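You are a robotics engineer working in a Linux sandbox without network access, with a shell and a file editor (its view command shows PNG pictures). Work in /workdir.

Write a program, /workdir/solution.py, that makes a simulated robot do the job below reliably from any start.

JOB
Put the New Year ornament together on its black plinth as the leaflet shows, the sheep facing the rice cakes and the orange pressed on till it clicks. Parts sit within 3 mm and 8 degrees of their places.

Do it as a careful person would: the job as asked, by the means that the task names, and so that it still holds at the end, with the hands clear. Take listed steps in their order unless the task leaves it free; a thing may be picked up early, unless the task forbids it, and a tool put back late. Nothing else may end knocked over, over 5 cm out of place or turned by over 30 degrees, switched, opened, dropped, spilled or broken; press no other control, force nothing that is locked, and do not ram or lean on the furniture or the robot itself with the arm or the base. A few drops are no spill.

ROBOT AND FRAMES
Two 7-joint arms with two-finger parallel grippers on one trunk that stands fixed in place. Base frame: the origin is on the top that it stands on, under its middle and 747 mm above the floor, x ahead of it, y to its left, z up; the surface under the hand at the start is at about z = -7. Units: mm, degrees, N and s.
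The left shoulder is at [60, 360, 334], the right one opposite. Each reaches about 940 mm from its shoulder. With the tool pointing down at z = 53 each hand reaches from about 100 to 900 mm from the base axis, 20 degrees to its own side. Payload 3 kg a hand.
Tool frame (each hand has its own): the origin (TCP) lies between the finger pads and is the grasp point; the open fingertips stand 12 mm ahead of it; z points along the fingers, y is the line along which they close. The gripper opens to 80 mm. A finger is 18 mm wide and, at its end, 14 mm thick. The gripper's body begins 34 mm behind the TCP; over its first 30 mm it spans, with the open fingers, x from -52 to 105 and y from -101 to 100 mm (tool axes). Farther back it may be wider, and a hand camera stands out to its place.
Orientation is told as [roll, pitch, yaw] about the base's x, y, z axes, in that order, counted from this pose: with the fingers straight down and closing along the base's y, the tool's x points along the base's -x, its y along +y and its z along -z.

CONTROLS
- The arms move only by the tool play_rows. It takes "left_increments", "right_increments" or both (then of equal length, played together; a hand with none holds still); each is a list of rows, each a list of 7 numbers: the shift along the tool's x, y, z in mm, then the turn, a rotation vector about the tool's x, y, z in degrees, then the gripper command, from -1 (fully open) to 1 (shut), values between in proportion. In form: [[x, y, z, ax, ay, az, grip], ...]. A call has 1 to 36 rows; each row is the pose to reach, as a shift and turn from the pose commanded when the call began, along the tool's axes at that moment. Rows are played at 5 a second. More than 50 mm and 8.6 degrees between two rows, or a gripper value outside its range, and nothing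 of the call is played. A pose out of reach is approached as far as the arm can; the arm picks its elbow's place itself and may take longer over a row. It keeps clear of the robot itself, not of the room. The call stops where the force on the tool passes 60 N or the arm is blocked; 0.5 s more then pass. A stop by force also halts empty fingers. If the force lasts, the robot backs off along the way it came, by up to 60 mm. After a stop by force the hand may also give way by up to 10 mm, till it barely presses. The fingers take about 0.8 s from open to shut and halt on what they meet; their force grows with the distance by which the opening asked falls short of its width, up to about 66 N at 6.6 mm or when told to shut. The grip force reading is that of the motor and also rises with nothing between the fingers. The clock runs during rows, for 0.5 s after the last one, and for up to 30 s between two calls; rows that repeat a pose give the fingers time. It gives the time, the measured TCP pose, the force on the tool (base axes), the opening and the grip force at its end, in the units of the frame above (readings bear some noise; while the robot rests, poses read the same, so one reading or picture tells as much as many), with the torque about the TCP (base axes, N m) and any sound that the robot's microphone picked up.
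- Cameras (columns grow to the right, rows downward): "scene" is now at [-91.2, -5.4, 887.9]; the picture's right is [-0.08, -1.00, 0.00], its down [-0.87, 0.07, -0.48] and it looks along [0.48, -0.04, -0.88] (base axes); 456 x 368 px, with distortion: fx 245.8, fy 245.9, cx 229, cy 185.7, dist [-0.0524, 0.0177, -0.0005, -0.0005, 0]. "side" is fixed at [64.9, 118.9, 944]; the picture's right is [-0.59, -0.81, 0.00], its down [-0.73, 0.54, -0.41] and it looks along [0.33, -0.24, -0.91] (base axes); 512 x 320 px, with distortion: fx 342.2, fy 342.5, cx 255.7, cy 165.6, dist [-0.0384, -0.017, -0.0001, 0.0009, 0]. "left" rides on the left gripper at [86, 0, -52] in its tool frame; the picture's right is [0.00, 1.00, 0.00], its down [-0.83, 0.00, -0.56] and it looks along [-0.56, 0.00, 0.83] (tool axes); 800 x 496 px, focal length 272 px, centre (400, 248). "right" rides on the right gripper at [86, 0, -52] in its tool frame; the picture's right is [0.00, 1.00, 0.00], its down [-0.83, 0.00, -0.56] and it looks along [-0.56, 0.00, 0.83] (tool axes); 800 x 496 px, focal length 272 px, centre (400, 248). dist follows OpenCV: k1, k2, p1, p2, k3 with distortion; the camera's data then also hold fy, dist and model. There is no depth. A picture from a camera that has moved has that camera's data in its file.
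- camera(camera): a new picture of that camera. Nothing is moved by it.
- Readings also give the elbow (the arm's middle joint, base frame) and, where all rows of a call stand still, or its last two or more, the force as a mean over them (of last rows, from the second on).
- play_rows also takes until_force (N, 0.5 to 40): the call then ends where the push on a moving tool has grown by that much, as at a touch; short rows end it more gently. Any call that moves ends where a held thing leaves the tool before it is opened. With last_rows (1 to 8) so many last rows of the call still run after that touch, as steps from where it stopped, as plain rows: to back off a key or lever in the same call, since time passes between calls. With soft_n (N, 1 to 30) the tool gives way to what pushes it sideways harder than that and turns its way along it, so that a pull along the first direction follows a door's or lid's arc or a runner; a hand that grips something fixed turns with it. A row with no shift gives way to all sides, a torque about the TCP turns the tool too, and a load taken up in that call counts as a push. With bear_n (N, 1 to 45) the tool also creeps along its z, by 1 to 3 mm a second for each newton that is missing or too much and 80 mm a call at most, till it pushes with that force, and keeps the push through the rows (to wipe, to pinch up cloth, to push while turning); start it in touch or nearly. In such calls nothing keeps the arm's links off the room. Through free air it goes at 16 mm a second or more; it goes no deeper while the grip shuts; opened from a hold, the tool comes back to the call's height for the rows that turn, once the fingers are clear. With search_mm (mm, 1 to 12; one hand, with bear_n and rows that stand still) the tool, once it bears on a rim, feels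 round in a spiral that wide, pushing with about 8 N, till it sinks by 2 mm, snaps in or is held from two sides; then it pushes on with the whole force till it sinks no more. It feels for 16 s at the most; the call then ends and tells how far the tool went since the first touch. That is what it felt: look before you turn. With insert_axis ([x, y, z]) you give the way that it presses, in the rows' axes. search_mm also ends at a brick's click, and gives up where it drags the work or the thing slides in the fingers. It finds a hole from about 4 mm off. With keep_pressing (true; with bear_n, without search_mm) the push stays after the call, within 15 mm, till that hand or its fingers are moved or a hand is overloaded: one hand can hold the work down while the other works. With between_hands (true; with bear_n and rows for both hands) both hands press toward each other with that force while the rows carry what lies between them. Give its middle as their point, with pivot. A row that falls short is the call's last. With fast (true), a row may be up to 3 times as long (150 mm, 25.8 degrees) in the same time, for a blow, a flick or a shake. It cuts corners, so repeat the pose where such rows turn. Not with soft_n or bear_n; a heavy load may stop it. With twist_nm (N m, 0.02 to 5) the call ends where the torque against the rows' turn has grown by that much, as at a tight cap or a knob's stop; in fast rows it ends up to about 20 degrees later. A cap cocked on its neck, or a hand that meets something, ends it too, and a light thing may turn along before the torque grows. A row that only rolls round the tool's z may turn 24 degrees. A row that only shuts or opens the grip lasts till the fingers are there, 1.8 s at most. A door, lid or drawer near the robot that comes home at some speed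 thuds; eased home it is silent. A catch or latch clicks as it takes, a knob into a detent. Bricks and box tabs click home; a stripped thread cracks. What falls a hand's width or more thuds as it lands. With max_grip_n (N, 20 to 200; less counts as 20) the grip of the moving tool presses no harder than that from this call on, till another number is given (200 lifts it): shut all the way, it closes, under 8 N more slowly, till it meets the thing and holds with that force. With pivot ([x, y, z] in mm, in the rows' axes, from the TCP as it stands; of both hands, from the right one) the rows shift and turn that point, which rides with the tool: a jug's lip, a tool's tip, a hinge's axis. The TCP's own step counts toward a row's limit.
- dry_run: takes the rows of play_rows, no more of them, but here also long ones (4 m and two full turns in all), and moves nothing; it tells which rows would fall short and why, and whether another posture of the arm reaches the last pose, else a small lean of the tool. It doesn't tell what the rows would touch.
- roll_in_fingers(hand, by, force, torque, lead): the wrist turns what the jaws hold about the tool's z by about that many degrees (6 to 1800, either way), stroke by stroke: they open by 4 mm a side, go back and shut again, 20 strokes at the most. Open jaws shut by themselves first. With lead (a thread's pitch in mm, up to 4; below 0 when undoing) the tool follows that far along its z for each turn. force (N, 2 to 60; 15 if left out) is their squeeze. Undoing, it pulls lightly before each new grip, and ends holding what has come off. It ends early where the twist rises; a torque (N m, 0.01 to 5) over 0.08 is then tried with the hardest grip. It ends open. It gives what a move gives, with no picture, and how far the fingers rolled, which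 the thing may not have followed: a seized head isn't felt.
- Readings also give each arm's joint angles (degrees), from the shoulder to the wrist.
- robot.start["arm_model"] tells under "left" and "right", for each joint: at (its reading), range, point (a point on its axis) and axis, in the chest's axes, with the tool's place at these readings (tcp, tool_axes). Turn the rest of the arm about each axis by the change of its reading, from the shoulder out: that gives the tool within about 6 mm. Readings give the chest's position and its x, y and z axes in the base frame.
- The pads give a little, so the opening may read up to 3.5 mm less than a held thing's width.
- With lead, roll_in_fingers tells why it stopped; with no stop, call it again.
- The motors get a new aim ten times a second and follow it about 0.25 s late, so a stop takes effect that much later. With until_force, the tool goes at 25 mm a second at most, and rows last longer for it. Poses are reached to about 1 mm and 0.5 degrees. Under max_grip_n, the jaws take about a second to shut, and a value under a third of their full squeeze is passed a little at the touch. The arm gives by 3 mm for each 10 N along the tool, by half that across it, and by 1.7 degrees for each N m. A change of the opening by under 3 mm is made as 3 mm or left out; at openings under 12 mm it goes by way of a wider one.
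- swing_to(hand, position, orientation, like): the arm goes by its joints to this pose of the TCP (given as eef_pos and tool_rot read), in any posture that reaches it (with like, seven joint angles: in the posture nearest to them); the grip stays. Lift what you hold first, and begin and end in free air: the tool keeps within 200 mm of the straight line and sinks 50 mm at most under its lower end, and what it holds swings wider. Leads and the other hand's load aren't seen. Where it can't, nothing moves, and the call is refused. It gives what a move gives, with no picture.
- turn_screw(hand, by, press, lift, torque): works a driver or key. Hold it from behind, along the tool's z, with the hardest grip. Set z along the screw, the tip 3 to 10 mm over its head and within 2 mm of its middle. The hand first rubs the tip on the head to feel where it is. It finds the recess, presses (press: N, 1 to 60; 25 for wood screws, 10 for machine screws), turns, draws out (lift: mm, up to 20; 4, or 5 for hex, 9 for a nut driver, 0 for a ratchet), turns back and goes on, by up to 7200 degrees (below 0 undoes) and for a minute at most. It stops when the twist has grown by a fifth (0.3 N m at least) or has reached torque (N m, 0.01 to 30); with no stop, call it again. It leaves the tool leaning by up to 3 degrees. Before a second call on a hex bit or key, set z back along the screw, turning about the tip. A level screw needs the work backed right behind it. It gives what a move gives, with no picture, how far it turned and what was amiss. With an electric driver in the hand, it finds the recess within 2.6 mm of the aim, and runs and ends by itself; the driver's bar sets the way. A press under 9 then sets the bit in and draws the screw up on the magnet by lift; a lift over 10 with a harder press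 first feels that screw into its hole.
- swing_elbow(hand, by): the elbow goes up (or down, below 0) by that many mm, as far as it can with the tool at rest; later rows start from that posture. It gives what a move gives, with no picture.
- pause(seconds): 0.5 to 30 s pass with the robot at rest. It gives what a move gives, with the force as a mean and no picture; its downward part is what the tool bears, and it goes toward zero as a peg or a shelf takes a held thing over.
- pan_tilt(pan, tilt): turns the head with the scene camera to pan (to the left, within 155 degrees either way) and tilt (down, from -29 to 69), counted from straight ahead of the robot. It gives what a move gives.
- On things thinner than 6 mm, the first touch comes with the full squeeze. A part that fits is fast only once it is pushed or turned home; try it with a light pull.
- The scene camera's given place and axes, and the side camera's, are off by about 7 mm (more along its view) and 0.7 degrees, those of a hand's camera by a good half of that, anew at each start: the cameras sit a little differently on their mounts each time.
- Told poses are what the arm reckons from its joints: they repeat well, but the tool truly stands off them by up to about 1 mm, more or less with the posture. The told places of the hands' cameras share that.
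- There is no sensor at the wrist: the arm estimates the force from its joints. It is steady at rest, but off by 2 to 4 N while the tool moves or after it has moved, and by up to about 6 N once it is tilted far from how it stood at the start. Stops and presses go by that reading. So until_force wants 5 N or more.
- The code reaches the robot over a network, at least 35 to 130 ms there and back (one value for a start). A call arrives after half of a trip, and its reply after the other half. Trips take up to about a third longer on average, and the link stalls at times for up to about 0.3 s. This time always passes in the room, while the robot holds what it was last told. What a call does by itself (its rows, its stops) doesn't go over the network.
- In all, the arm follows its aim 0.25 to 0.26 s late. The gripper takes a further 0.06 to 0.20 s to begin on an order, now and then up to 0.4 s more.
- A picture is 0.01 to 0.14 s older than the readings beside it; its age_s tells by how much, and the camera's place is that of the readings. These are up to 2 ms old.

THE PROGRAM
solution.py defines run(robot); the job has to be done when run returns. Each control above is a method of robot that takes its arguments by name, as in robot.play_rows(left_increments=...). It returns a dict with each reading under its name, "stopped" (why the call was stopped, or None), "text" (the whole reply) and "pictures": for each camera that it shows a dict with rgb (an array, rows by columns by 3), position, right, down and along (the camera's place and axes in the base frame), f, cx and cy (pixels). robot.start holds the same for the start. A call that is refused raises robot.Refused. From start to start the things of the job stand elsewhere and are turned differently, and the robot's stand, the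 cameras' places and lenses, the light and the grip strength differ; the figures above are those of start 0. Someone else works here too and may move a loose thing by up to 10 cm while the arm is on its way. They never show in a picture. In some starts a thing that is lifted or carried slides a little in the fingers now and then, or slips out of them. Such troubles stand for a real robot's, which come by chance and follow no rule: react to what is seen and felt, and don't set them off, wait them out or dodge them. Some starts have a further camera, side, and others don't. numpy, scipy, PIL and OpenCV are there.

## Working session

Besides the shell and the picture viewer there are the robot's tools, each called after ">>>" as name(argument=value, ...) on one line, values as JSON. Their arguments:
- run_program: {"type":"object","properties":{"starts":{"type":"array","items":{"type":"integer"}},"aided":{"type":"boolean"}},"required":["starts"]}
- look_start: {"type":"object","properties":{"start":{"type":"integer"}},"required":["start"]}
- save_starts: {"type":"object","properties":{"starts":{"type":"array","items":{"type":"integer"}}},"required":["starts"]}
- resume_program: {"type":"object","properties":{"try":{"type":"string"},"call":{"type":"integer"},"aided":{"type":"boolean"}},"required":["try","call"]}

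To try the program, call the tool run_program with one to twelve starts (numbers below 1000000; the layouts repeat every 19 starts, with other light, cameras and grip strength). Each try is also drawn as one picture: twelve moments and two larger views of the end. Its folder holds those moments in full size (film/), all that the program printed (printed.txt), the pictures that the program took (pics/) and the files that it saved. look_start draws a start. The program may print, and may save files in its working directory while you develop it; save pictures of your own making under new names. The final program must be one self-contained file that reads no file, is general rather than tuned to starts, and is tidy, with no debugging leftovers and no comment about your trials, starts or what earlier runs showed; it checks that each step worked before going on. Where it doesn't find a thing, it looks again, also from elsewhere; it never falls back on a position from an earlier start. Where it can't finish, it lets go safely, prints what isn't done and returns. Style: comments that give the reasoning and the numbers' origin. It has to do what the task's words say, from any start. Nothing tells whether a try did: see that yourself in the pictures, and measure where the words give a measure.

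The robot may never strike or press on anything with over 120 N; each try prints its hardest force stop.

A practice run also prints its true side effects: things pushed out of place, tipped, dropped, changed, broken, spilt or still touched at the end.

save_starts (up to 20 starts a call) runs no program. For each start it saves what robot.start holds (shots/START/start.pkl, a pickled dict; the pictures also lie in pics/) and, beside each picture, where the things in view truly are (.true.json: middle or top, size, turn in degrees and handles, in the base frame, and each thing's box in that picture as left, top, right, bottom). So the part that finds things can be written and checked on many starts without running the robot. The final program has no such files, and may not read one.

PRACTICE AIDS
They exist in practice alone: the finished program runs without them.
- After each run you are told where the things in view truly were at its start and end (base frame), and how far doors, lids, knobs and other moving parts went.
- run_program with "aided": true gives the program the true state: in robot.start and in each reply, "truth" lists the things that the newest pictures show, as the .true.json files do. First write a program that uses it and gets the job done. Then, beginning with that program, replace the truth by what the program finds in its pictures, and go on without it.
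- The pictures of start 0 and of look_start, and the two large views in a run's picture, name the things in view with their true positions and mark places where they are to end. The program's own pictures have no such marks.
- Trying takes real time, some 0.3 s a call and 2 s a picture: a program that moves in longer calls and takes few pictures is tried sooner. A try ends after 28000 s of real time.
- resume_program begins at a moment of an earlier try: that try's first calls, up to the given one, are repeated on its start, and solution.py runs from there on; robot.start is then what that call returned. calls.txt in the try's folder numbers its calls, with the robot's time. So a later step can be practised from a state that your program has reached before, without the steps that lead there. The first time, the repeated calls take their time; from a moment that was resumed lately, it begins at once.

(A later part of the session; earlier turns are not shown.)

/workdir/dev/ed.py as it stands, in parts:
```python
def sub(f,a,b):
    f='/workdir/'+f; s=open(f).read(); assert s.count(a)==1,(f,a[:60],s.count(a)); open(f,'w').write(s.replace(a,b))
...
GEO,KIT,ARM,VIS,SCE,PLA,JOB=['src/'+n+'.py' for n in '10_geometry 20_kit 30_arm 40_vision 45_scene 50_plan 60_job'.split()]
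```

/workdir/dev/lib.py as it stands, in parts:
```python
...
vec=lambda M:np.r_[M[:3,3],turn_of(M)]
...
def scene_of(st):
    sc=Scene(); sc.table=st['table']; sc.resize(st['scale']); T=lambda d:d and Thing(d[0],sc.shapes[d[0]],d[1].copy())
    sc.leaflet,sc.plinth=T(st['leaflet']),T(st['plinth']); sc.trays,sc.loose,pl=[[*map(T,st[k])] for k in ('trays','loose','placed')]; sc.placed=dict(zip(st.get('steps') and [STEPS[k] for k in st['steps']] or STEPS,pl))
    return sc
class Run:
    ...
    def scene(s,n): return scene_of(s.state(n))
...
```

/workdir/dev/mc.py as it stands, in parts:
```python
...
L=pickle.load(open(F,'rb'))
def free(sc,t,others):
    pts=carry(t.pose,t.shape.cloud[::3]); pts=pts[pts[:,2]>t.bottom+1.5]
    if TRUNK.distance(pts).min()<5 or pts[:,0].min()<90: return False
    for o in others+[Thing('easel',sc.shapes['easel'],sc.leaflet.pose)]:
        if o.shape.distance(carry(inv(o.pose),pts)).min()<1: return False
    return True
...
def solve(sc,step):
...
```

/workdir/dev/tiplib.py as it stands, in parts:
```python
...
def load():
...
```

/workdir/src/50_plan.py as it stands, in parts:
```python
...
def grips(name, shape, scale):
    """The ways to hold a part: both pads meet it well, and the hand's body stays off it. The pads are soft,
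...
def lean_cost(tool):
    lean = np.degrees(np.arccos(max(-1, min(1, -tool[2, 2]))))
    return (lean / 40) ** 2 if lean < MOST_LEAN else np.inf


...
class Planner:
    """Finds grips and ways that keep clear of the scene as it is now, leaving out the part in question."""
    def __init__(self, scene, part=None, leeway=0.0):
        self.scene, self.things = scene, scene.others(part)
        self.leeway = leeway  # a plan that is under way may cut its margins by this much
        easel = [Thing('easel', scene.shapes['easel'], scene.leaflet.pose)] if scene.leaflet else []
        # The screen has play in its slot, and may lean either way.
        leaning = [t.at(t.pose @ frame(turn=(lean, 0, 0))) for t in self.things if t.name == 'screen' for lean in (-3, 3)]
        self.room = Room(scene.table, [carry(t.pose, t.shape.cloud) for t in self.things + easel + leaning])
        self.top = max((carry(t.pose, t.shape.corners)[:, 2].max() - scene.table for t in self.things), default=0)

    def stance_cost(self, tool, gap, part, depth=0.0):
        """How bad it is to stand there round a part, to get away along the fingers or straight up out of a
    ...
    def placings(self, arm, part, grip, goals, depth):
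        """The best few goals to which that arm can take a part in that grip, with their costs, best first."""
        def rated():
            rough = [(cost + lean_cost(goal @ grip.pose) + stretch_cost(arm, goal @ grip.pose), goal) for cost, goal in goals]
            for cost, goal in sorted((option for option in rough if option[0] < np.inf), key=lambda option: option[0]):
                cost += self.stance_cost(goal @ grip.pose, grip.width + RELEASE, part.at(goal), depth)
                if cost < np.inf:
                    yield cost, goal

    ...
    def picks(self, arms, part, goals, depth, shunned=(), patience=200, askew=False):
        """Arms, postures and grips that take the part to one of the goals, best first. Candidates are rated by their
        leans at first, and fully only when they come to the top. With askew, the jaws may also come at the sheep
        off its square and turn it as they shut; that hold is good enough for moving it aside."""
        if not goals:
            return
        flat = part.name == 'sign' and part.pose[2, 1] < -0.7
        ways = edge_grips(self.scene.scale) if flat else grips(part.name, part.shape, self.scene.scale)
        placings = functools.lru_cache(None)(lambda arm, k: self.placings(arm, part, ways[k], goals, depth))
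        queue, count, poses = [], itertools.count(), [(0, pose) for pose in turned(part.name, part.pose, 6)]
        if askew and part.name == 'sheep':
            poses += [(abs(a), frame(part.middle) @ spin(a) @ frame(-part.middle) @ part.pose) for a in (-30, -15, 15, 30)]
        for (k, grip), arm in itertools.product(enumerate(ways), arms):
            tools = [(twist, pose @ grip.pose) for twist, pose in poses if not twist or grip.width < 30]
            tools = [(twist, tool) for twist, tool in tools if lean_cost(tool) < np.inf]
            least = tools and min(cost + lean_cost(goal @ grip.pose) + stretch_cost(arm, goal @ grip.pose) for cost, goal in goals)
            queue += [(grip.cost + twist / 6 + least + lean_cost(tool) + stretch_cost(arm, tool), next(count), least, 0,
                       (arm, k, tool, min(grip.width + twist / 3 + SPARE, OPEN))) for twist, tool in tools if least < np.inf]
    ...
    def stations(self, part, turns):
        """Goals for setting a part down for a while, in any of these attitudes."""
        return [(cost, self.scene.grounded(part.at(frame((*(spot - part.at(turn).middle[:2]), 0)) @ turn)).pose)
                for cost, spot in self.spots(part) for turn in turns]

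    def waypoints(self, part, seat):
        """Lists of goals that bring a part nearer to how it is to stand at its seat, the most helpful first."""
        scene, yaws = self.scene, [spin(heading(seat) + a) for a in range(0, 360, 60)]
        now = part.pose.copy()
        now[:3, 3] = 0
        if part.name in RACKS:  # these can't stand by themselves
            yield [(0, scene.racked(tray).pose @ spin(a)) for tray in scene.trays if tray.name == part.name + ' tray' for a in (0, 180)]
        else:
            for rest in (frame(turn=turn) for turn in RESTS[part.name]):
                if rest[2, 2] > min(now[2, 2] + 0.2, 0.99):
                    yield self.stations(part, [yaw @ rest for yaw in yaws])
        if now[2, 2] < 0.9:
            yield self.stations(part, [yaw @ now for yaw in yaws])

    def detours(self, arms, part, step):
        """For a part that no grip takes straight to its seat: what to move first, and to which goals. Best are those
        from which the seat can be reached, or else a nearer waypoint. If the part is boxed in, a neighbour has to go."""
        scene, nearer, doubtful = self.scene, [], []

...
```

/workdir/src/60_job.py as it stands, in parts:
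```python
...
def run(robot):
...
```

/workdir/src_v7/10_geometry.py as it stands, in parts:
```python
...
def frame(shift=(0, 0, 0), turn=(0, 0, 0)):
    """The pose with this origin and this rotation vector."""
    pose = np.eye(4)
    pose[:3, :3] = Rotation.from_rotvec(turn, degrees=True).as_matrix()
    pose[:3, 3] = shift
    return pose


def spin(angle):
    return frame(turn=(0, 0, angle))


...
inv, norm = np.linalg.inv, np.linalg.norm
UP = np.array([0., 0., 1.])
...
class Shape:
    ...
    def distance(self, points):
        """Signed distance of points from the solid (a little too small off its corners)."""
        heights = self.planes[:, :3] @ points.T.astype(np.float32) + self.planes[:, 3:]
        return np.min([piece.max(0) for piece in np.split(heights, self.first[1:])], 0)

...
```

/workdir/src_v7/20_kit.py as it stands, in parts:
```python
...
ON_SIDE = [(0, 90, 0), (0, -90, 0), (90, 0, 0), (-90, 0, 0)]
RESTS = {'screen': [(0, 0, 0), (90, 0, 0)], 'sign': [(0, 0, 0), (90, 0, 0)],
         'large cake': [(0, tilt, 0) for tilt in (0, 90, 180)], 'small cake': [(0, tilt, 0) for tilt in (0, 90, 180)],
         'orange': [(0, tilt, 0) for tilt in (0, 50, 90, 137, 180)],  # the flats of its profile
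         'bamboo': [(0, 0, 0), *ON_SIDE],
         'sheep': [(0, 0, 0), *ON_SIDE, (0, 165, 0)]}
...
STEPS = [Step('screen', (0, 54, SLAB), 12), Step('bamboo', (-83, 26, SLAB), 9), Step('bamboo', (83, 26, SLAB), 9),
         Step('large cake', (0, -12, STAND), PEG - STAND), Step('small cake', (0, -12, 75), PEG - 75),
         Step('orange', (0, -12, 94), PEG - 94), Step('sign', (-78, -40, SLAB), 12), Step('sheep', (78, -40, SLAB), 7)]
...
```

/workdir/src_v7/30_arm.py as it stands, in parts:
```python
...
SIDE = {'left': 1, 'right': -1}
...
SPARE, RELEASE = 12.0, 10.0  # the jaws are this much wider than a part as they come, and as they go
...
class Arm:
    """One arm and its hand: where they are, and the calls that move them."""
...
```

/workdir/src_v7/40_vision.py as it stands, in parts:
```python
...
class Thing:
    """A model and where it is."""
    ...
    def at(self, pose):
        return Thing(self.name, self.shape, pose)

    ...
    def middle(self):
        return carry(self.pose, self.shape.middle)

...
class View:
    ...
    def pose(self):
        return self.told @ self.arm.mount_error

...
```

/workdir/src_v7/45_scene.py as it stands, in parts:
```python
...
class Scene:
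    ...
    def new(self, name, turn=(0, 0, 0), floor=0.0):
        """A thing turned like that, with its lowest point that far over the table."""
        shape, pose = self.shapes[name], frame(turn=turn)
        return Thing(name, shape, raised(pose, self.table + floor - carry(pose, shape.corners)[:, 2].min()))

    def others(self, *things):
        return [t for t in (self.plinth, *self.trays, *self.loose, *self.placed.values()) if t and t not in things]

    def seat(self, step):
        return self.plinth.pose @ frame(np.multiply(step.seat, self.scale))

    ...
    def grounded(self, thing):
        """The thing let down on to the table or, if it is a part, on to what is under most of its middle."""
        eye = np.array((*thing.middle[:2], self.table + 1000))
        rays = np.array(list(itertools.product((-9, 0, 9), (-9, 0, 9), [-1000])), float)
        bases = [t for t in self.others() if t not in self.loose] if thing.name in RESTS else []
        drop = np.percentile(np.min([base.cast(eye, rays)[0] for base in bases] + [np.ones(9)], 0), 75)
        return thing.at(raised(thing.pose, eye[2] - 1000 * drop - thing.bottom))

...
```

```bash
cd /workdir && cat src/20_kit.py; grep -n "HAND\b\|^FINGER\|^SPARE\|^RELEASE" -A2 src/30_arm.py | head -60; grep -n "def goals" -A22 src/45_scene.py; cat dev/lib.py | head -70
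```

```text
# ---------------------------------------------------------------- the kit
# Sizes are those of the kit at full size, measured in pictures from many sides; all its parts share one
# scale, which is measured at each start. A model stands on z = 0 with its front to -y, as in the leaflet.

def cane(x, y, height):
    """A bamboo cane and its slanted cut, which faces the front."""
    stem, cut = lathe([(5.2, 30), (5.2, height)], (x, y), 12), lathe([(4.2, height - 1), (4.2, height + 0.1)], (x, y), 12)
    for points in stem[12:], cut:
        points[:, 2] += 1.28 * (points[:, 1] - y)
    return [('green', stem), ('cream', cut)]


def cake(radius, height):
    profile = [(radius - 4, 0), (radius, 5), (radius, height - 8), (radius - 3.5, height - 2.6), (radius * 0.44, height)]
    return [('white', lathe(profile, sides=32)), ('dark', lathe([(4.2, -0.05), (4.2, height + 0.05)], sides=16))]


def board(half, height):
    """A board 6 mm thick, chamfered at its foot."""
    return np.vstack([box(half, 3.06, (1.8, height)), box(half - 1.8, 1.2, (0, 1.8))])


def disc(profile, at):
    """A lathed piece whose axis runs from front to back."""
    return lathe(profile, sides=16)[:, [0, 2, 1]] + at


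def painted(paint, pieces):
    return [(paint, piece) for piece in pieces]


USUAL_SCALE, USUAL_TABLE = 0.965, -5.0  # the middles of the ranges of that scale and of the table's height
SLAB, STAND, PEG = 20, 52, 104  # heights of the plinth's top, of its offering stand and of the peg
FLOOR = 6  # and of a tray's floor
MODELS = {
    'plinth': [('black', box(108.7, 64, (0, SLAB))),
               *painted('red', walls((0, 54), (50.3, 3.3), 4.15, (SLAB, 31.8))),
               *painted('red', ring((-83, 26), 16.25, 19.75, (SLAB, 29)) + ring((83, 26), 16.25, 19.75, (SLAB, 29))),
               *painted('red', walls((-78, -40), (14.2, 3.3), 4.15, (SLAB, 31.8))),
               *painted('red', walls((78, -40), (16.3, 11.3), 3.15, (SLAB, 26.8))),
               *[(paint, box(half, (-12 - half, -12 + half), z)) for paint, half, z in (
                   ('wood', 24, (SLAB, 48.4)), ('wood', 39.2, (48.4, STAND - 0.1)), ('red', 35.85, (50, STAND)),
                   ('white', 31.1, (50, STAND + 0.1)))],
               ('wood', lathe([(3.95, STAND), (3.95, PEG - 1.5), (2.9, PEG)], (0, -12), 16))],
    'screen': [('black', board(50, 114.5)), ('gloss', box(50, 3.06, (114.5, 114.6))), ('gold', box(47.2, 3.11, (3, 112))),
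               ('red', disc([(16.2, -3.16), (16.2, 3.16)], (0, 0, 90.5)))],
    'bamboo': [('wood', lathe([(16, 0), (16, 34)])), ('pine', lathe([(15.2, 34), (15.6, 36), (9, 41)])),
               *[('dark', lathe([(16.2, z - 0.6), (16.2, z + 0.6)])) for z in (14.5, 26.5)],
               *cane(0, 6, 73.8), *cane(-5.2, -3, 59.9), *cane(5.2, -3, 59.9)],
    'large cake': cake(28, 23),
    'small cake': cake(22, 19),
    'orange': [('orange', lathe([(10, 0), (15, 6), (15, 16.2), (7.7, 24)])),
               ('pine', lathe([(3, 23), (3, 24.5)], sides=12)), ('hole', lathe([(4.1, -0.05), (4.1, 1)], sides=12))],
    'sign': [('wood', board(14, 63.6))],
    'sheep': [('black', box(15.7, 10.7, (0, 8))), ('white', lump((1.2, 0, 20.7), (16.7, 11.3, 11.1), 0.49)),
              ('wood', lump((-16.4, 0, 31.8), (8.2, 7.2, 7.9), 0.6)), ('red', lump((1.3, 0, 25.1), (3.7, 10.6, 6.9), 0.13)),
              *[('gold', disc([(4.2, -1.5), (5.2, 0), (4.2, 1.5)], (-12, y, 35.2))) for y in (-8.5, 8.5)]],
    'tray': painted('grey', [box(86, 96, (0, FLOOR)), *walls((0, 0), (86, 96), 4, (0, 11))]),
    # The leaflet is an A3 sheet on an easel, of the same size with any kit.
    'leaflet': [('paper', np.array([[x, y, z] for x in (-210, 210) for y, z in ((-96, 5), (-94, 5), (52, 263), (54, 263))]))],
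    'easel': [('paper', np.array([[x, y, z] for x in (-210, 210) for y, z in ((-98, 0), (-98, 7), (50, 266), (56, 266), (96, 0))]))]}
RACKS = {'screen': (20, 65, FLOOR), 'sign': (40, 50, FLOOR)}  # where on their trays these two stand
RACK_DEPTH = 18
for part, half in ('screen', 51), ('sign', 15):
    MODELS[part + ' tray'] = MODELS['tray'] + painted('grey', walls(RACKS[part][:2], (half, 3.8), 4.3, (FLOOR, FLOOR + RACK_DEPTH)))

# The ways that a loose part can lie, as rotation vectors; the first is upright.
ON_SIDE = [(0, 90, 0), (0, -90, 0), (90, 0, 0), (-90, 0, 0)]
RESTS = {'screen': [(0, 0, 0), (90, 0, 0)], 'sign': [(0, 0, 0), (90, 0, 0)],
         'large cake': [(0, tilt, 0) for tilt in (0, 90, 180)], 'small cake': [(0, tilt, 0) for tilt in (0, 90, 180)],
         'orange': [(0, tilt, 0) for tilt in (0, 50, 90, 137, 180)],  # the flats of its profile
         'bamboo': [(0, 0, 0), *ON_SIDE],
         'sheep': [(0, 0, 0), *ON_SIDE, (0, 165, 0)]}
ROUND = ('large cake', 'small cake', 'orange')
# Poses that a part may be mistaken for: a bamboo's three canes look much alike, and so do a round part's two ends.
TWINS = {'bamboo': [spin(a) for a in range(30, 360, 30)],
         **{name: [frame((0, 0, 2 * waist), (180, 0, 0))] for name, waist in zip(ROUND, (11, 9, 11.6))}}

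# The leaflet's steps: the part, its seat on the plinth, and how far over the seat its socket or the peg begins.
Step = collections.namedtuple('Step', 'name seat depth')
STEPS = [Step('screen', (0, 54, SLAB), 12), Step('bamboo', (-83, 26, SLAB), 9), Step('bamboo', (83, 26, SLAB), 9),
         Step('large cake', (0, -12, STAND), PEG - STAND), Step('small cake', (0, -12, 75), PEG - 75),
         Step('orange', (0, -12, 94), PEG - 94), Step('sign', (-78, -40, SLAB), 12), Step('sheep', (78, -40, SLAB), 7)]

# Where a part may be pinched: a point between the pads, the yaws of the hand (0 closes from front to back),
# a cost for a hold that is less sure, and maybe a turn of the hand to close from top to bottom. The pads always
# meet a part squarely, or they would squeeze it out.
PINCHES = {'screen': [((0, 0, 88), (0, 180), 0), ((0, 0, 98), (0, 180), 0.6)],
           'sign': [((0, 0, 53), (0, 180), 0), ((0, 0, 53), (90, 270), 0.5)],
           # Its three canes lie still between the pads only with two against one; else they may roll.
           'bamboo': [((0, 0, 52), (60, 120, 240, 300), 0), ((0, 0, 52), (0, 180), 1), ((0, 0, 52), range(30, 360, 60), 1.3),
                      ((0, 0, 24), range(0, 360, 15), 0.1)],
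           'large cake': [((0, 0, 11), [0], 0)], 'small cake': [((0, 0, 9), [0], 0)], 'orange': [((0, 0, 12), [0], 0)],
           'sheep': [((2, 0, 23), (0, 180), 0), ((0, 0, 27), (90, 270), 0.5),
                     *[((4.5, 0, 16), (0, 180), 1, (turn, 0, 0)) for turn in (-90, 90)]]}
7:SPARE, RELEASE = 12.0, 10.0  # the jaws are this much wider than a part as they come, and as they go
8-ROW_MM, ROW_DEGREES = 40.0, 8.0  # a little under the limits of play_rows
9-
--
11:HAND = Shape([
12-    ('white', np.vstack([box(19, 100, (-34, -35)), box(23, 104, (-45, -46)), box(32, 104, (-95, -128))])),
13-    ('black', box((-53, -25), 17, (-84, -43))),  # the small box opposite the camera
--
20:FINGER = Shape([('black', box(9, (0, 14), (-7, 12))),
21-                ('white', np.vstack([box(9.5, (5, 14.5), (-6, -7)), box(11, (4, 26.5), (-22, -35))]))])
22-# The arms' bases with their plates, and the head's pole, as seen in the pictures.
--
145:        body = HAND.distance(near[near[:, 2] < -8]).min(initial=carry(pose, HAND.corners)[:, 2].min() - self.table)
146-        x, y, z = near.T
147-        near = near[(np.abs(x) < 35) & (np.abs(y) < gap / 2 + 50) & (z > -55) & (near @ pose[2, :3] + pose[2, 3] > floor + 2)]
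--
162:        return min((np.minimum(things, robot) - radii).min(), WAITING.distance(carry(tool, HAND.cloud[::23]) * mirror).min())
163-
164-
45:    def goals(self, step):
46-        """The poses in which a part may be let go at its seat, each with a cost."""
47-        seat = self.seat(step)
48-        goals = [(0, pose) for pose in turned(step.name, seat)]
49-        if step.name == 'sheep':
50-            # The bamboo behind it is in the way of an upright hand. Tipped forward on its front edge by up
51-            # to 14 degrees, the sheep's base still fits its shallow socket, and falls back into it.
52-            edge = frame((0, -10.7 * self.scale, 0))
53-            goals += [(1 + tip / 10, seat @ frame((0, 0.5, 0)) @ edge @ frame(turn=(tip, 0, 0)) @ inv(edge)) for tip in (8, 11, 14)]
54-        return goals
55-
56-    def lifted(self, tool, part):
57-        """Where the hand goes with a part that it has just gripped: out of any rack or socket, or off the peg."""
58-        on_peg = norm(carry(inv(self.plinth.pose), part.middle)[:2] - np.multiply((0, -12), self.scale)) < 10
59-        return raised(tool, 65 if on_peg else 30)
60-
61-    def missing(self):
62-        """The names of the parts whose places aren't known."""
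63-        wanted = collections.Counter(step.name for step in STEPS)
64-        return list((wanted - collections.Counter(part.name for part in self.others())).elements())
65-
66-    def move_plinth(self, pose):
67-        for part in self.placed.values():
import sys,glob,time,pickle; sys.path.insert(0,'/workdir/dev')
for _f in sorted(glob.glob('/workdir/src/*.py')): exec(compile(open(_f).read(),_f,'exec'))
np.set_printoptions(precision=2,suppress=True,linewidth=170)
from types import SimpleNamespace as NS
class FakeArm:
    def __init__(s,side): s.side=side; s.mount_error=np.eye(4); s.held=None
def mkview(l,arm):
    arm.pose,arm.gap=l['pose'],l['gap']; v=View(l['pic'],arm); v.tag=l.get('tag'); return v
vec=lambda M:np.r_[M[:3,3],turn_of(M)]
def oldsets():
    CAL,PL,_=pickle.load(open('/workdir/dev/cal.pkl','rb')); out=[]
    FN={'screen':'goldscreen','bamboo':'bamboodecoration','large cake':'largecake','small cake':'smallcake','orange':'woodenorange','sign':'greetingsign','sheep':'claysheep'}
    for d,cal in CAL:
        log,truth=pickle.load(open(f'/workdir/{d}/log.pkl','rb')); arms={s:FakeArm(s) for s in SIDE}
        for s in SIDE: arms[s].mount_error=cal[s]@frame(turn=(-.5/272*57.3,0,0))
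        pl=[p for p in PL if p[0]==d][0]
        things=[('plinth',pl[1])]+[(n,P) for n,f in FN.items() for dd,P,s in pickle.load(open(f'/workdir/dev/fit_{f}.pkl','rb'))[1] if dd==d]
        out.append(NS(d=d,views=[mkview(l,arms[l['side']]) for l in log[1:]],truth=truth,scale=pl[2],table=pl[1][2,3],things=things,arms=arms))
    return out
def draw(view,things,sc=3,pad=15,full=False,others=()):
    px=np.vstack([view.project(Edges(t,view,1,others,1.5).points) for t in things]+[view.project(things[0].middle)[None]])
    lo=np.clip(px.min(0)-pad,0,(780,480)).astype(int); hi=np.maximum(px.max(0)+pad,lo+10).astype(int)
    if full: lo,hi=np.array([0,0]),np.array([800,496])
    im=view.rgb[lo[1]:hi[1],lo[0]:hi[0]]; im=np.clip(im*min(2,240/np.percentile(im,99)),0,255).astype('u1')
    im=cv2.resize(im,None,fx=sc,fy=sc,interpolation=cv2.INTER_CUBIC)
    for p in (px-lo+.5)*sc-.5: cv2.circle(im,tuple(np.round(p).astype(int).tolist()),0 if sc<5 else 1,(0,255,255),-1)
    return np.ascontiguousarray(im[::-1,::-1])
def sheet(ims,out,width=1600):
    rows=[];cur=[];w=0
    for im in ims:
        if cur and w+im.shape[1]>width: rows.append(cur);cur=[];w=0
        cur.append(im);w+=im.shape[1]
    rows.append(cur); W=max(sum(i.shape[1] for i in r) for r in rows)
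    S=np.zeros((sum(max(i.shape[0] for i in r) for r in rows),W,3),'u1');y=0
    for r in rows:
        x=0
        for i in r: S[y:y+i.shape[0],x:x+i.shape[1]]=i;x+=i.shape[1]
        y+=max(i.shape[0] for i in r)
    cv2.imwrite(out,S[...,::-1])
TN={'gold screen':'screen','bamboo decoration':'bamboo','large rice cake':'large cake','small rice cake':'small cake','wooden orange':'orange','greeting sign':'sign','clay sheep':'sheep','ornament plinth':'plinth','ornament leaflet':'leaflet','rice cake board':'sign tray','gold screen board':'screen tray'}
def truth_of(S):
    import json
    out={}
    for f in glob.glob(f'/workdir/shots/{S}/pics/*.true.json'):
        for t in json.load(open(f))['things']: out[(t['name'],tuple(t['centre']))]=t
    return list(out.values())
def true_scene(truth):
    sc=Scene(); pl=[t for t in truth if t['name']=='ornament plinth'][0]
    sc.table=pl['foot_top_z'][0]; sc.resize(pl['size'][0]/220)
    for t in truth:
        n=TN.get(t['name'])
        if not n: continue
        th=sc.new(n,(0,t['tilt'],0) if n=='orange' else (t['tilt'],0,0))
        P=spin(t['yaw'])@th.pose; P[:2,3]=0; m=carry(P,th.shape.middle) if n!='leaflet' else np.zeros(3)
        P[:2,3]=np.array(t['centre'][:2])-m[:2]; P[2,3]+=t['foot_top_z'][0]-sc.table if n!='leaflet' else 0
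        if n=='leaflet': P[2,3]=sc.table
        th.pose=P
        if n=='plinth': sc.plinth=th
        elif n=='leaflet': sc.leaflet=th
        elif 'tray' in n: sc.trays.append(th)
        else: sc.loose.append(th)
    return sc
def scene_of(st):
    sc=Scene(); sc.table=st['table']; sc.resize(st['scale']); T=lambda d:d and Thing(d[0],sc.shapes[d[0]],d[1].copy())
    sc.leaflet,sc.plinth=T(st['leaflet']),T(st['plinth']); sc.trays,sc.loose,pl=[[*map(T,st[k])] for k in ('trays','loose','placed')]; sc.placed=dict(zip(st.get('steps') and [STEPS[k] for k in st['steps']] or STEPS,pl))
    return sc
class Run:
    def __init__(s,d):
        s.d=d; s.recs,s.end=pickle.load(open(f'/workdir/runs/{d}/views.pkl','rb')); s.arms={k:FakeArm(k) for k in SIDE}
        for k in SIDE: s.arms[k].mount_error=s.end['mounts'][k]
```

```bash
cd /workdir && export OMP_NUM_THREADS=1 OPENBLAS_NUM_THREADS=1; sed -n 11,21p src/30_arm.py; sed -n 70,90p dev/lib.py; cat dev/mc.py | head -60
```

```text
HAND = Shape([
    ('white', np.vstack([box(19, 100, (-34, -35)), box(23, 104, (-45, -46)), box(32, 104, (-95, -128))])),
    ('black', box((-53, -25), 17, (-84, -43))),  # the small box opposite the camera
    ('black', np.array([[x, y, z] for x, z in ((73, -62), (96, -46), (116, -70), (95, -88), (30, -102), (30, -86))
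                        for y in (-15, 15)])),  # the camera on its stalk
    ('white', lathe([(46, -105), (46, -200)], sides=12)),  # the last link
    ('white', box(28, (0, 92), (-160, -112)))])  # and the buttons on it
CAMERA, SIGHT = np.array([86., 0, -52]), np.array([-0.56, 0, 0.83])  # where its camera sits and looks
# One finger, with its pad's face at y = 0.
FINGER = Shape([('black', box(9, (0, 14), (-7, 12))),
                ('white', np.vstack([box(9.5, (5, 14.5), (-6, -7)), box(11, (4, 26.5), (-22, -35))]))])
        for k in SIDE: s.arms[k].mount_error=s.end['mounts'][k]
    def view(s,n):
        r=s.recs[n]; v=mkview({**r,'pic':{**r['pic'],'rgb':cv2.imdecode(np.fromfile(f'/workdir/runs/{s.d}/views/{n}.bin','u1'),1)}},s.arms[r['side']]); v.n=n; return v
    def state(s,n): return s.recs[n]['state'] if n<len(s.recs) else s.end
    def scene(s,n): return scene_of(s.state(n))
    def held(s,n,sc,after=True):
        r=s.recs[n]; h=s.state(n+1)['held'][r['side']][0] if after else None
        h=h or r['held']
        return h and Thing(h[0],sc.shapes[h[0]],r['pose']@h[1])
# mc.py mode seed n : planner Monte-Carlo. mode part: the step's part is moved; mode plinth: the plinth is moved first
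exec(open('/workdir/dev/lib.py').read())
import os
st=pickle.load(open('/workdir/shots/0/start.pkl','rb')); arms=[Arm(NS(start=st),s) for s in SIDE]
F='/workdir/dev/layouts.pkl'
if not os.path.exists(F):
    L={}
    for d in sorted(glob.glob('/workdir/runs/01[2346]_*')):
        R=Run(d.split('/')[-1]); n=[k for k,r in enumerate(R.recs) if r['held']][0]; s=R.state(n-3)
        if len(s['loose'])==8: L[int(d.split('start')[1])%19]=s
    pickle.dump(L,open(F,'wb'))
L=pickle.load(open(F,'rb'))
def free(sc,t,others):
    pts=carry(t.pose,t.shape.cloud[::3]); pts=pts[pts[:,2]>t.bottom+1.5]
    if TRUNK.distance(pts).min()<5 or pts[:,0].min()<90: return False
    for o in others+[Thing('easel',sc.shapes['easel'],sc.leaflet.pose)]:
        if o.shape.distance(carry(inv(o.pose),pts)).min()<1: return False
    return True
def shove(sc,t,rng):
    for _ in range(50):
        c=t.at(frame(carry(spin(rng.uniform(0,360)),(rng.uniform(45,100),0,0)))@t.pose)
        if free(sc,c,sc.others(t)) and abs(sc.grounded(c).bottom-c.bottom)<2.5: t.pose=c.pose; return True
def solve(sc,step):
    log=''
    for attempt in range(4):
        c=[t for t in sc.loose if t.name==step.name]
        for part in c:
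            if next(Planner(sc,part).picks(arms,part,sc.goals(step),step.depth*sc.scale),None):
                sc.loose.remove(part); return log
        pk=None
        for part in c:
            for o,goals in Planner(sc,part).detours(arms,part,step):
                pk=goals and next(Planner(sc,o).picks(arms,o,goals,17,askew=True),None)
                if pk: break
            if pk: break
        if not pk: break
        o.pose=Planner(sc,o).placings(pk.arm,o,pk.grip,goals,17)[0][1]; log+='[%s]'%o.name[:3]
    sc.loose.remove(c[0]); return log+'NONE'
def case(mode,seed):
    rng=np.random.default_rng(seed); S=rng.choice(sorted(L)); sc=scene_of(L[S])
    if mode=='new':
        U=rng.uniform; sc.resize(U(.925,1)); sc.leaflet=sc.new('leaflet').at(frame((U(515,595),U(-105,100),sc.table))@spin(U(-107,-75))); F=sc.leaflet.pose@spin(90)
        while True:
            sc.plinth=Thing('plinth',sc.shapes['plinth'],F@frame((U(-335,-220),U(-35,48),0))@spin(U(0,360))); sc.loose=[]
            sc.trays=[Thing(n,sc.shapes[n],F@frame((U(-245,-205),s*rng.normal(255,30),0))@spin(rng.normal(0,9)-90*(U()<.85))) for n,s in(('screen tray',-1),('sign tray',1))]
            if all(free(sc,t,sc.others(t)) and min(t.distance(o) for o in sc.others(t))>15 for t in sc.others()): break
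        sc.loose=[sc.racked(t) for t in sc.trays]+[Thing(n,sc.shapes[n],t.pose@frame(np.array(p)*sc.scale)) for n,t,p in zip(('small cake','large cake'),sc.trays,((-45,-50,6),(40,-45,6)))]
        for n,t in ('bamboo',0),('bamboo',1),('orange',1),('sheep',0):
            turn=RESTS[n][rng.integers(1,len(RESTS[n]))] if U()<.04 else (0,0,0)
            while True:
                p=sc.new(n,turn); p=sc.grounded(p.at(sc.trays[t].pose@frame((U(-150,150),U(-135,135),0))@spin(U(0,360))@p.pose))
                if free(sc,p,sc.others()) and min(p.distance(o) for o in sc.loose+[sc.plinth])>15 and p.bottom<sc.table+8: break
            sc.loose.append(p)
        return 0,sc,STEPS
    if mode=='plinth': shove(sc,sc.plinth,rng); return S,sc,STEPS
    k=rng.choice([1,2,3,4,5,7,7])
    for step in STEPS[:k]:
        sc.loose.remove([t for t in sc.loose if t.name==step.name][0]); sc.placed[step]=Thing(step.name,sc.shapes[step.name],sc.seat(step))
    if mode=='drop':
        s=[t for t in sc.loose if t.name==STEPS[k].name][0]; sc.loose=[t for t in sc.loose if t.name!=s.name]
```

```bash
cd /workdir && export OMP_NUM_THREADS=1 OPENBLAS_NUM_THREADS=1; sed -n 60,90p dev/mc.py; cat > /tmp/t1.py <<'EOF'
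exec(open('/workdir/dev/lib.py').read())
st=pickle.load(open('/workdir/shots/0/start.pkl','rb')); arms=[Arm(NS(start=st),s) for s in SIDE]
R=Run('036_start16')
for n in (99,129):
    sc=R.scene(n); part=[t for t in sc.loose if t.name=='sheep'][0]; step=STEPS[-1]
    print(n, vec(part.pose), part.pose[2,:3], part.bottom-sc.table, sc.scale)
    P=Planner(sc,part)
    ways=grips('sheep',part.shape,sc.scale); print(len(ways))
    ok=[g for g in ways if lean_cost(part.pose@g.pose)<np.inf and P.stance_cost(part.pose@g.pose,g.width+SPARE,part)<np.inf]
    W=list(P.waypoints(part,sc.seat(step)))
    for g in ok:
        T=part.pose@g.pose
        print(g.pose[:3,3].round(1), 'z',g.pose[:3,2].round(2),'y',g.pose[:3,1].round(2),'w%.1f'%g.width,'lean %.0f'%np.degrees(np.arccos(-T[2,2])),[[len(P.placings(a,part,g,w,17)) for a in arms] for w in W])
    print([w[0][1][2,:3].round(1) for w in W])
EOF
python3 /tmp/t1.py
```

```text
        s=[t for t in sc.loose if t.name==STEPS[k].name][0]; sc.loose=[t for t in sc.loose if t.name!=s.name]
        while True:
            p=sc.new(s.name,RESTS[s.name][rng.integers(len(RESTS[s.name]))]); u=rng.uniform()**2
            p=sc.grounded(p.at(frame((*(1-u)*s.middle[:2]+u*sc.seat(STEPS[k])[:2,3]+rng.normal(0,35,2),0))@spin(rng.uniform(0,360))@p.pose))
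            if free(sc,p,sc.others()) and p.bottom<sc.table+22: break
        sc.loose.append(p); return S,sc,[STEPS[k]]
    shove(sc,[t for t in sc.loose if t.name==STEPS[k].name][0],rng); return S,sc,[STEPS[k]]
if __name__=='__main__' and len(sys.argv)>2:
  for seed in eval(sys.argv[2]):
    t0=time.time(); S,sc,steps=case(sys.argv[1],seed); out=[]
    for step in steps:
        p0=[t for t in sc.loose if t.name==step.name][0]; at=np.r_[p0.middle,angle_between(p0.pose[:3,2],UP)].round(); r=solve(sc,step); sc.placed[step]=Thing(step.name,sc.shapes[step.name],sc.seat(step))
        if r: out.append(f'{step.name} {at} {r}')
    print(seed,'L%d'%S,'plinth',sc.plinth.middle[:2].round(),round(heading(sc.plinth.pose)),'; '.join(out) or 'ok',round(time.time()-t0),flush=True)
99 [278.35 -93.88   8.32  67.79 -61.99 -63.32] [0.05 1.   0.07] 4.911873073617227 0.9322892278627063
554
[-3.2  6.1 28.7] z [-0.   -0.87 -0.5 ] y [-1.  0.  0.] w38.8 lean 26 [[7, 7], [12, 12]]
[-3.2  4.8 26.5] z [-0.   -0.97 -0.26] y [-1.  0.  0.] w38.8 lean 11 [[0, 0], [16, 16]]
[-3.2  6.8 27. ] z [-0.   -0.97 -0.26] y [-1.  0.  0.] w38.8 lean 11 [[0, 0], [16, 16]]
[-3.2  8.7 27.5] z [-0.   -0.97 -0.26] y [-1.  0.  0.] w38.8 lean 11 [[0, 0], [16, 16]]
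[-3.2  5.  25.2] z [-0. -1. -0.] y [-1.  0.  0.] w38.8 lean 5 [[0, 0], [16, 16]]
[-3.2  7.  25.2] z [-0. -1. -0.] y [-1.  0.  0.] w38.8 lean 5 [[0, 0], [16, 16]]
[-3.2  9.  25.2] z [-0. -1. -0.] y [-1.  0.  0.] w38.8 lean 5 [[0, 0], [16, 16]]
[-3.2  6.8 23.4] z [-0.   -0.97  0.26] y [-1.  0.  0.] w38.8 lean 19 [[0, 0], [16, 16]]
[-3.2  6.1 21.7] z [-0.   -0.87  0.5 ] y [-1.  0.  0.] w38.8 lean 34 [[0, 0], [16, 16]]
[-3.2  6.8 23.4] z [-0.   -0.97  0.26] y [ 1. -0.  0.] w38.8 lean 19 [[0, 0], [16, 16]]
[-3.2  5.  25.2] z [-0. -1. -0.] y [ 1. -0.  0.] w38.8 lean 5 [[0, 0], [16, 16]]
[-3.2  7.  25.2] z [-0. -1. -0.] y [ 1. -0.  0.] w38.8 lean 5 [[0, 0], [16, 16]]
[-3.2  9.  25.2] z [-0. -1. -0.] y [ 1. -0.  0.] w38.8 lean 5 [[0, 0], [16, 16]]
[-3.2  4.8 26.5] z [-0.   -0.97 -0.26] y [ 1. -0.  0.] w38.8 lean 11 [[0, 0], [16, 16]]
[-3.2  6.8 27. ] z [-0.   -0.97 -0.26] y [ 1. -0.  0.] w38.8 lean 11 [[0, 0], [16, 16]]
[-3.2  8.7 27.5] z [-0.   -0.97 -0.26] y [ 1. -0.  0.] w38.8 lean 11 [[0, 0], [16, 16]]
[-3.2  6.1 28.7] z [-0.   -0.87 -0.5 ] y [ 1. -0.  0.] w38.8 lean 26 [[0, 0], [16, 16]]
[ 4.2  7.  14.9] z [ 0. -1. -0.] y [ 0.  0. -1.] w29.8 lean 5 [[0, 0], [16, 16]]
[ 4.2  9.  14.9] z [ 0. -1. -0.] y [ 0.  0. -1.] w29.8 lean 5 [[0, 0], [16, 16]]
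[ 4.2 11.  14.9] z [ 0. -1. -0.] y [ 0.  0. -1.] w29.8 lean 5 [[0, 0], [16, 16]]
[ 4.2  7.  14.9] z [ 0. -1. -0.] y [-0. -0.  1.] w29.8 lean 5 [[0, 0], [16, 16]]
[ 4.2  9.  14.9] z [ 0. -1. -0.] y [-0. -0.  1.] w29.8 lean 5 [[0, 0], [16, 16]]
[ 4.2 11.  14.9] z [ 0. -1. -0.] y [-0. -0.  1.] w29.8 lean 5 [[0, 0], [16, 16]]
[array([0., 0., 1.]), array([0. , 1. , 0.1])]
129 [ 229.86 -148.83    9.57   70.79   69.12   64.73] [-0.03  1.   -0.03] 5.526264478716043 0.9322892278627063
554
[-3.2  6.8 27. ] z [-0.   -0.97 -0.26] y [-1.  0.  0.] w38.8 lean 17 [[0, 0], [16, 16]]
[-3.2  8.7 27.5] z [-0.   -0.97 -0.26] y [-1.  0.  0.] w38.8 lean 17 [[0, 0], [16, 16]]
[-3.2  5.  25.2] z [-0. -1. -0.] y [-1.  0.  0.] w38.8 lean 3 [[0, 0], [16, 16]]
[-3.2  7.  25.2] z [-0. -1. -0.] y [-1.  0.  0.] w38.8 lean 3 [[0, 0], [16, 16]]
[-3.2  9.  25.2] z [-0. -1. -0.] y [-1.  0.  0.] w38.8 lean 3 [[0, 0], [16, 16]]
[-3.2  6.8 23.4] z [-0.   -0.97  0.26] y [-1.  0.  0.] w38.8 lean 13 [[0, 0], [16, 16]]
[-3.2  6.8 23.4] z [-0.   -0.97  0.26] y [ 1. -0.  0.] w38.8 lean 13 [[0, 0], [16, 16]]
[-3.2  5.  25.2] z [-0. -1. -0.] y [ 1. -0.  0.] w38.8 lean 3 [[0, 0], [16, 16]]
[-3.2  7.  25.2] z [-0. -1. -0.] y [ 1. -0.  0.] w38.8 lean 3 [[0, 0], [16, 16]]
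[-3.2  9.  25.2] z [-0. -1. -0.] y [ 1. -0.  0.] w38.8 lean 3 [[0, 0], [16, 16]]
[-3.2  6.8 27. ] z [-0.   -0.97 -0.26] y [ 1. -0.  0.] w38.8 lean 17 [[0, 0], [16, 16]]
[-3.2  8.7 27.5] z [-0.   -0.97 -0.26] y [ 1. -0.  0.] w38.8 lean 17 [[0, 0], [16, 16]]
[ 4.2  5.  14.9] z [ 0. -1. -0.] y [ 0.  0. -1.] w29.8 lean 3 [[0, 0], [16, 16]]
[ 4.2  7.  14.9] z [ 0. -1. -0.] y [ 0.  0. -1.] w29.8 lean 3 [[0, 0], [16, 16]]
[ 4.2  9.  14.9] z [ 0. -1. -0.] y [ 0.  0. -1.] w29.8 lean 3 [[0, 0], [16, 16]]
[ 4.2 11.  14.9] z [ 0. -1. -0.] y [ 0.  0. -1.] w29.8 lean 3 [[0, 0], [16, 16]]
[ 6.   6.8 14.9] z [-0.26 -0.97 -0.  ] y [ 0.  0. -1.] w29.8 lean 17 [[0, 0], [16, 16]]
[ 6.5  8.7 14.9] z [-0.26 -0.97 -0.  ] y [ 0.  0. -1.] w29.8 lean 17 [[0, 0], [16, 16]]
[ 7.  10.6 14.9] z [-0.26 -0.97 -0.  ] y [ 0.  0. -1.] w29.8 lean 17 [[0, 0], [16, 16]]
[ 8.7  7.8 14.9] z [-0.5  -0.87 -0.  ] y [ 0.  0. -1.] w29.8 lean 32 [[0, 0], [16, 16]]
[ 9.7  9.5 14.9] z [-0.5  -0.87 -0.  ] y [ 0.  0. -1.] w29.8 lean 32 [[0, 0], [16, 16]]
[12.   7.8 14.9] z [-0.71 -0.71 -0.  ] y [ 0.  0. -1.] w29.8 lean 47 [[0, 0], [8, 8]]
[ 9.7  9.5 14.9] z [-0.5  -0.87 -0.  ] y [-0. -0.  1.] w29.8 lean 32 [[0, 0], [13, 13]]
[ 6.   6.8 14.9] z [-0.26 -0.97 -0.  ] y [-0. -0.  1.] w29.8 lean 17 [[0, 0], [16, 16]]
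[ 6.5  8.7 14.9] z [-0.26 -0.97 -0.  ] y [-0. -0.  1.] w29.8 lean 17 [[0, 0], [16, 16]]
[ 7.  10.6 14.9] z [-0.26 -0.97 -0.  ] y [-0. -0.  1.] w29.8 lean 17 [[0, 0], [16, 16]]
[ 4.2  5.  14.9] z [ 0. -1. -0.] y [-0. -0.  1.] w29.8 lean 3 [[0, 0], [16, 16]]
[ 4.2  7.  14.9] z [ 0. -1. -0.] y [-0. -0.  1.] w29.8 lean 3 [[0, 0], [16, 16]]
[ 4.2  9.  14.9] z [ 0. -1. -0.] y [-0. -0.  1.] w29.8 lean 3 [[0, 0], [16, 16]]
[ 4.2 11.  14.9] z [ 0. -1. -0.] y [-0. -0.  1.] w29.8 lean 3 [[0, 0], [16, 16]]
[12.   7.8 14.9] z [-0.71 -0.71  0.  ] y [-0. -0. -1.] w29.8 lean 47 [[0, 0], [8, 8]]
[array([0., 0., 1.]), array([-0.,  1., -0.])]
```

```bash
cd /workdir && export OMP_NUM_THREADS=1 OPENBLAS_NUM_THREADS=1; cp -r src src_v8; cat > dev/lying.py <<'EOF'
# lying.py name 'range(n)': planner Monte-Carlo for one dropped part that doesn't land upright
import sys; A=sys.argv[1:]; sys.argv=sys.argv[:1]
exec(open('/workdir/dev/mc.py').read())
def dropped(name,seed):
    rng=np.random.default_rng(seed); S=rng.choice(sorted(L)); sc=scene_of(L[S]); k=rng.choice([i for i,s in enumerate(STEPS) if s.name==name])
    for step in STEPS[:k]:
        sc.loose.remove([t for t in sc.loose if t.name==step.name][0]); sc.placed[step]=Thing(step.name,sc.shapes[step.name],sc.seat(step))
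    s=[t for t in sc.loose if t.name==name][0]; sc.loose=[t for t in sc.loose if t.name!=name]
    while True:
        p=sc.new(name,RESTS[name][rng.choice([1,2,3,3,3,4,4,4,5]) if name=='sheep' else rng.integers(1,len(RESTS[name]))]); u=rng.uniform()**2*.6
        p=sc.grounded(p.at(frame((*(1-u)*s.middle[:2]+u*sc.seat(STEPS[k])[:2,3]+rng.normal(0,35,2),0))@spin(rng.uniform(0,360))@p.pose))
        if free(sc,p,sc.others()) and p.bottom<sc.table+8: break
    sc.loose.append(p); return S,sc,STEPS[k],p
if __name__=='__main__' and len(A)>1:
  for seed in eval(A[1]):
    t0=time.time(); S,sc,step,p=dropped(A[0],seed); at=p.middle[:2].round(); up=p.pose[2,:3].round(); d=p.distance(sc.plinth)
    print(seed,'L%d'%S,at,up,'d%.0f'%d,solve(sc,step) or 'ok',round(time.time()-t0),flush=True)
EOF
(timeout 550 python3 dev/lying.py sheep 'range(0,10)' > /tmp/a0.txt 2>&1 &) ; timeout 550 python3 dev/lying.py sheep 'range(10,20)' > /tmp/a1.txt 2>&1; cat /tmp/a0.txt /tmp/a1.txt; grep -n "def turned" -A10 src/*.py; grep -n "def grounded" -A14 src/45_scene.py
```

```text
0 L16 [ 219. -129.] [ 0. -1.  0.] d135 [she][she] 124
1 L11 [ 377. -212.] [0. 1. 0.] d32 [she][she] 135
2 L16 [ 236. -170.] [0. 1. 0.] d165 [she][she] 118
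3 L16 [ 270. -131.] [0. 1. 0.] d147 NONE 2
4 L14 [ 311. -208.] [0. 1. 0.] d99 [she][she] 124
10 L15 [ 199. -165.] [-0.  0. -1.] d135 [she][she][she] 259
11 L2 [ 278. -210.] [0. 1. 0.] d32 NONE 4
12 L13 [ 251. -200.] [0. 1. 0.] d24 NONE 2
13 L17 [ 278. -365.] [ 0. -1.  0.] d100 [she][she] 125
14 L2 [ 249. -348.] [ 0. -1.  0.] d138 [she][she] 128
src/45_scene.py:8:def turned(name, pose, step=15):
src/45_scene.py-9-    """The poses that look like this one."""
src/45_scene.py-10-    return np.array([pose @ spin(a) for a in (range(0, 360, step) if name in ROUND else [0])])
src/45_scene.py-11-
src/45_scene.py-12-
src/45_scene.py-13-def likelihood(found):
src/45_scene.py-14-    """For comparing fits: parts mostly stand upright, so another rest has to fit a little better."""
src/45_scene.py-15-    score, thing = found
src/45_scene.py-16-    return score + 0.03 * (thing.pose[2, 2] > 0.95)
src/45_scene.py-17-
src/45_scene.py-18-
71:    def grounded(self, thing):
72-        """The thing let down on to the table or, if it is a part, on to what is under most of its middle."""
73-        eye = np.array((*thing.middle[:2], self.table + 1000))
74-        rays = np.array(list(itertools.product((-9, 0, 9), (-9, 0, 9), [-1000])), float)
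75-        bases = [t for t in self.others() if t not in self.loose] if thing.name in RESTS else []
76-        drop = np.percentile(np.min([base.cast(eye, rays)[0] for base in bases] + [np.ones(9)], 0), 75)
77-        return thing.at(raised(thing.pose, eye[2] - 1000 * drop - thing.bottom))
78-
79-    def settle(self, thing, views, others, off=6.0, shift=(0, 0, 0)):
80-        """Fit a resting thing that is up to off mm out; gives its support and the thing."""
81-        views = sorted((v for v in views if v.shows(v.project(thing.middle), -thing.shape.radius)),
82-                       key=lambda v: norm(v.pose[:3, 3] - thing.middle))[:4]
83-        if not views:
84-            return 0, thing
85-        axis = thing.pose[:3, 2]
```

```bash
cd /workdir && export OMP_NUM_THREADS=1 OPENBLAS_NUM_THREADS=1; cat dev/ed.py; python3 - <<'EOF'
exec(open('/workdir/dev/ed.py').read())
sub(PLA,"""                if rest[2, 2] > min(now[2, 2] + 0.2, 0.99):
                    yield self.stations(part, [yaw @ rest for yaw in yaws])
""","""                if rest[2, 2] > min(now[2, 2] + 0.2, 0.99):
                    goals, axis = self.stations(part, [yaw @ rest for yaw in yaws]), np.cross(now[2, :3], UP)
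                    # So near the table, the hand can't lean far enough to turn a sheep from its side on to its foot.
                    # It need not: the sheep rights itself from up to 30 degrees.
                    if part.name == 'sheep' and rest[2, 2] > 0.99 and norm(axis) > 0.5:
                        tipped = frame(turn=20 * axis / norm(axis))
                        goals += [(cost + 1, goal) for cost, goal in self.stations(part, [yaw @ tipped for yaw in yaws])]
                    yield goals
""")
EOF
python3 - <<'EOF'
exec(open('/workdir/dev/lib.py').read())
for t in ON_SIDE:
    now=frame(turn=t); axis=np.cross(now[2,:3],UP); print(now[2,:3], frame(turn=20*axis/norm(axis))[2,:3])
EOF
(timeout 560 python3 dev/lying.py sheep 'range(0,10)' > /tmp/b0.txt 2>&1 &) ; timeout 560 python3 dev/lying.py sheep 'range(10,20)' > /tmp/b1.txt 2>&1; cat /tmp/b0.txt /tmp/b1.txt
```

```text
def sub(f,a,b):
    f='/workdir/'+f; s=open(f).read(); assert s.count(a)==1,(f,a[:60],s.count(a)); open(f,'w').write(s.replace(a,b))
def between(f,a,b,new):
    f='/workdir/'+f; s=open(f).read(); i=s.index(a); j=s.index(b,i) if b else len(s); open(f,'w').write(s[:i]+new+s[j:])
GEO,KIT,ARM,VIS,SCE,PLA,JOB=['src/'+n+'.py' for n in '10_geometry 20_kit 30_arm 40_vision 45_scene 50_plan 60_job'.split()]
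[-1.  0.  0.] [-0.34  0.    0.94]
[1. 0. 0.] [0.34 0.   0.94]
[0. 1. 0.] [0.   0.34 0.94]
[-0. -1.  0.] [-0.   -0.34  0.94]
0 L16 [ 219. -129.] [ 0. -1.  0.] d135 [she][she] 230
1 L11 [ 377. -212.] [0. 1. 0.] d32 [she] 196
10 L15 [ 199. -165.] [-0.  0. -1.] d135 [she][she][she] 358
11 L2 [ 278. -210.] [0. 1. 0.] d32 NONE 5
12 L13 [ 251. -200.] [0. 1. 0.] d24 NONE 3
13 L17 [ 278. -365.] [ 0. -1.  0.] d100 [she] 184
```

```bash
cd /workdir && export OMP_NUM_THREADS=1 OPENBLAS_NUM_THREADS=1; python3 - <<'EOF'
exec(open('/workdir/dev/ed.py').read())
sub(PLA,"""        placings = functools.lru_cache(None)(lambda arm, k: self.placings(arm, part, ways[k], goals, depth))
""","""        placings = self.rated.setdefault((part.name, flat, depth, np.array([goal for _, goal in goals]).tobytes()),
                                         functools.lru_cache(None)(lambda arm, k: self.placings(arm, part, ways[k], goals, depth)))
""")
sub(PLA,"""        self.leeway = leeway  # a plan that is under way may cut its margins by this much
""","""        self.leeway = leeway  # a plan that is under way may cut its margins by this much
        self.rated = {}  # how well the grips suit a list of goals, which doesn't depend on where the part comes from
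""")
EOF
cat > /tmp/prof.py <<'EOF'
import sys; sys.argv=sys.argv[:1]
exec(open('/workdir/dev/lying.py').read())
import cProfile,pstats
S,sc,step,p=dropped('sheep',0)
cProfile.run('print(solve(sc,step))','/tmp/prof')
pstats.Stats('/tmp/prof').sort_stats('cumtime').print_stats(22)
EOF
python3 /tmp/prof.py | cut -c1-150 | grep -v "^$"
```

```text
[she][she]
Mon Jan  4 20:06:45 2027    /tmp/prof
         55085524 function calls (54212915 primitive calls) in 104.259 seconds
   Ordered by: cumulative time
   List reduced from 307 to 22 due to restriction <22>
   ncalls  tottime  percall  cumtime  percall filename:lineno(function)
        1    0.000    0.000  104.259  104.259 {built-in method builtins.exec}
        1    0.000    0.000  104.259  104.259 <string>:1(<module>)
        1    0.001    0.001  104.259  104.259 <string>:23(solve)
      244    0.761    0.003  102.442    0.420 /workdir/src/50_plan.py:155(picks)
        5    0.001    0.000   98.128   19.626 /workdir/src/50_plan.py:241(detours)
18459/6724    0.042    0.000   97.948    0.015 {built-in method builtins.any}
        3    0.012    0.004   91.737   30.579 /workdir/src/50_plan.py:246(leading)
    25017    0.753    0.000   69.893    0.003 /workdir/src/50_plan.py:70(stance_cost)
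   106039    8.521    0.000   64.031    0.001 /workdir/src/30_arm.py:142(hand_clearance)
   113364   28.611    0.000   33.560    0.000 /workdir/src/30_arm.py:136(near)
1327356/476116    0.568    0.000   26.021    0.000 {built-in method builtins.min}
   332563    7.848    0.000   20.014    0.000 /workdir/src/10_geometry.py:148(distance)
   896960    2.675    0.000   16.490    0.000 /workdir/src/50_plan.py:171(<genexpr>)
34040/32811    0.007    0.000   13.070    0.000 {built-in method builtins.next}
      317    0.030    0.000   12.521    0.039 /workdir/src/50_plan.py:99(route)
   887405    4.786    0.000   12.100    0.000 /workdir/src/50_plan.py:50(stretch_cost)
94934/88726    0.049    0.000    9.320    0.000 {built-in method builtins.sorted}
      508    0.004    0.000    9.128    0.018 /workdir/src/50_plan.py:130(placings)
     1066    0.057    0.000    9.118    0.009 /workdir/src/50_plan.py:132(rated)
      506    0.002    0.000    8.969    0.018 /workdir/src/50_plan.py:164(<lambda>)
      188    0.004    0.000    8.681    0.046 /workdir/src/50_plan.py:141(carries)
   318117    1.507    0.000    8.415    0.000 /workdir/src/30_arm.py:148(<genexpr>)
```

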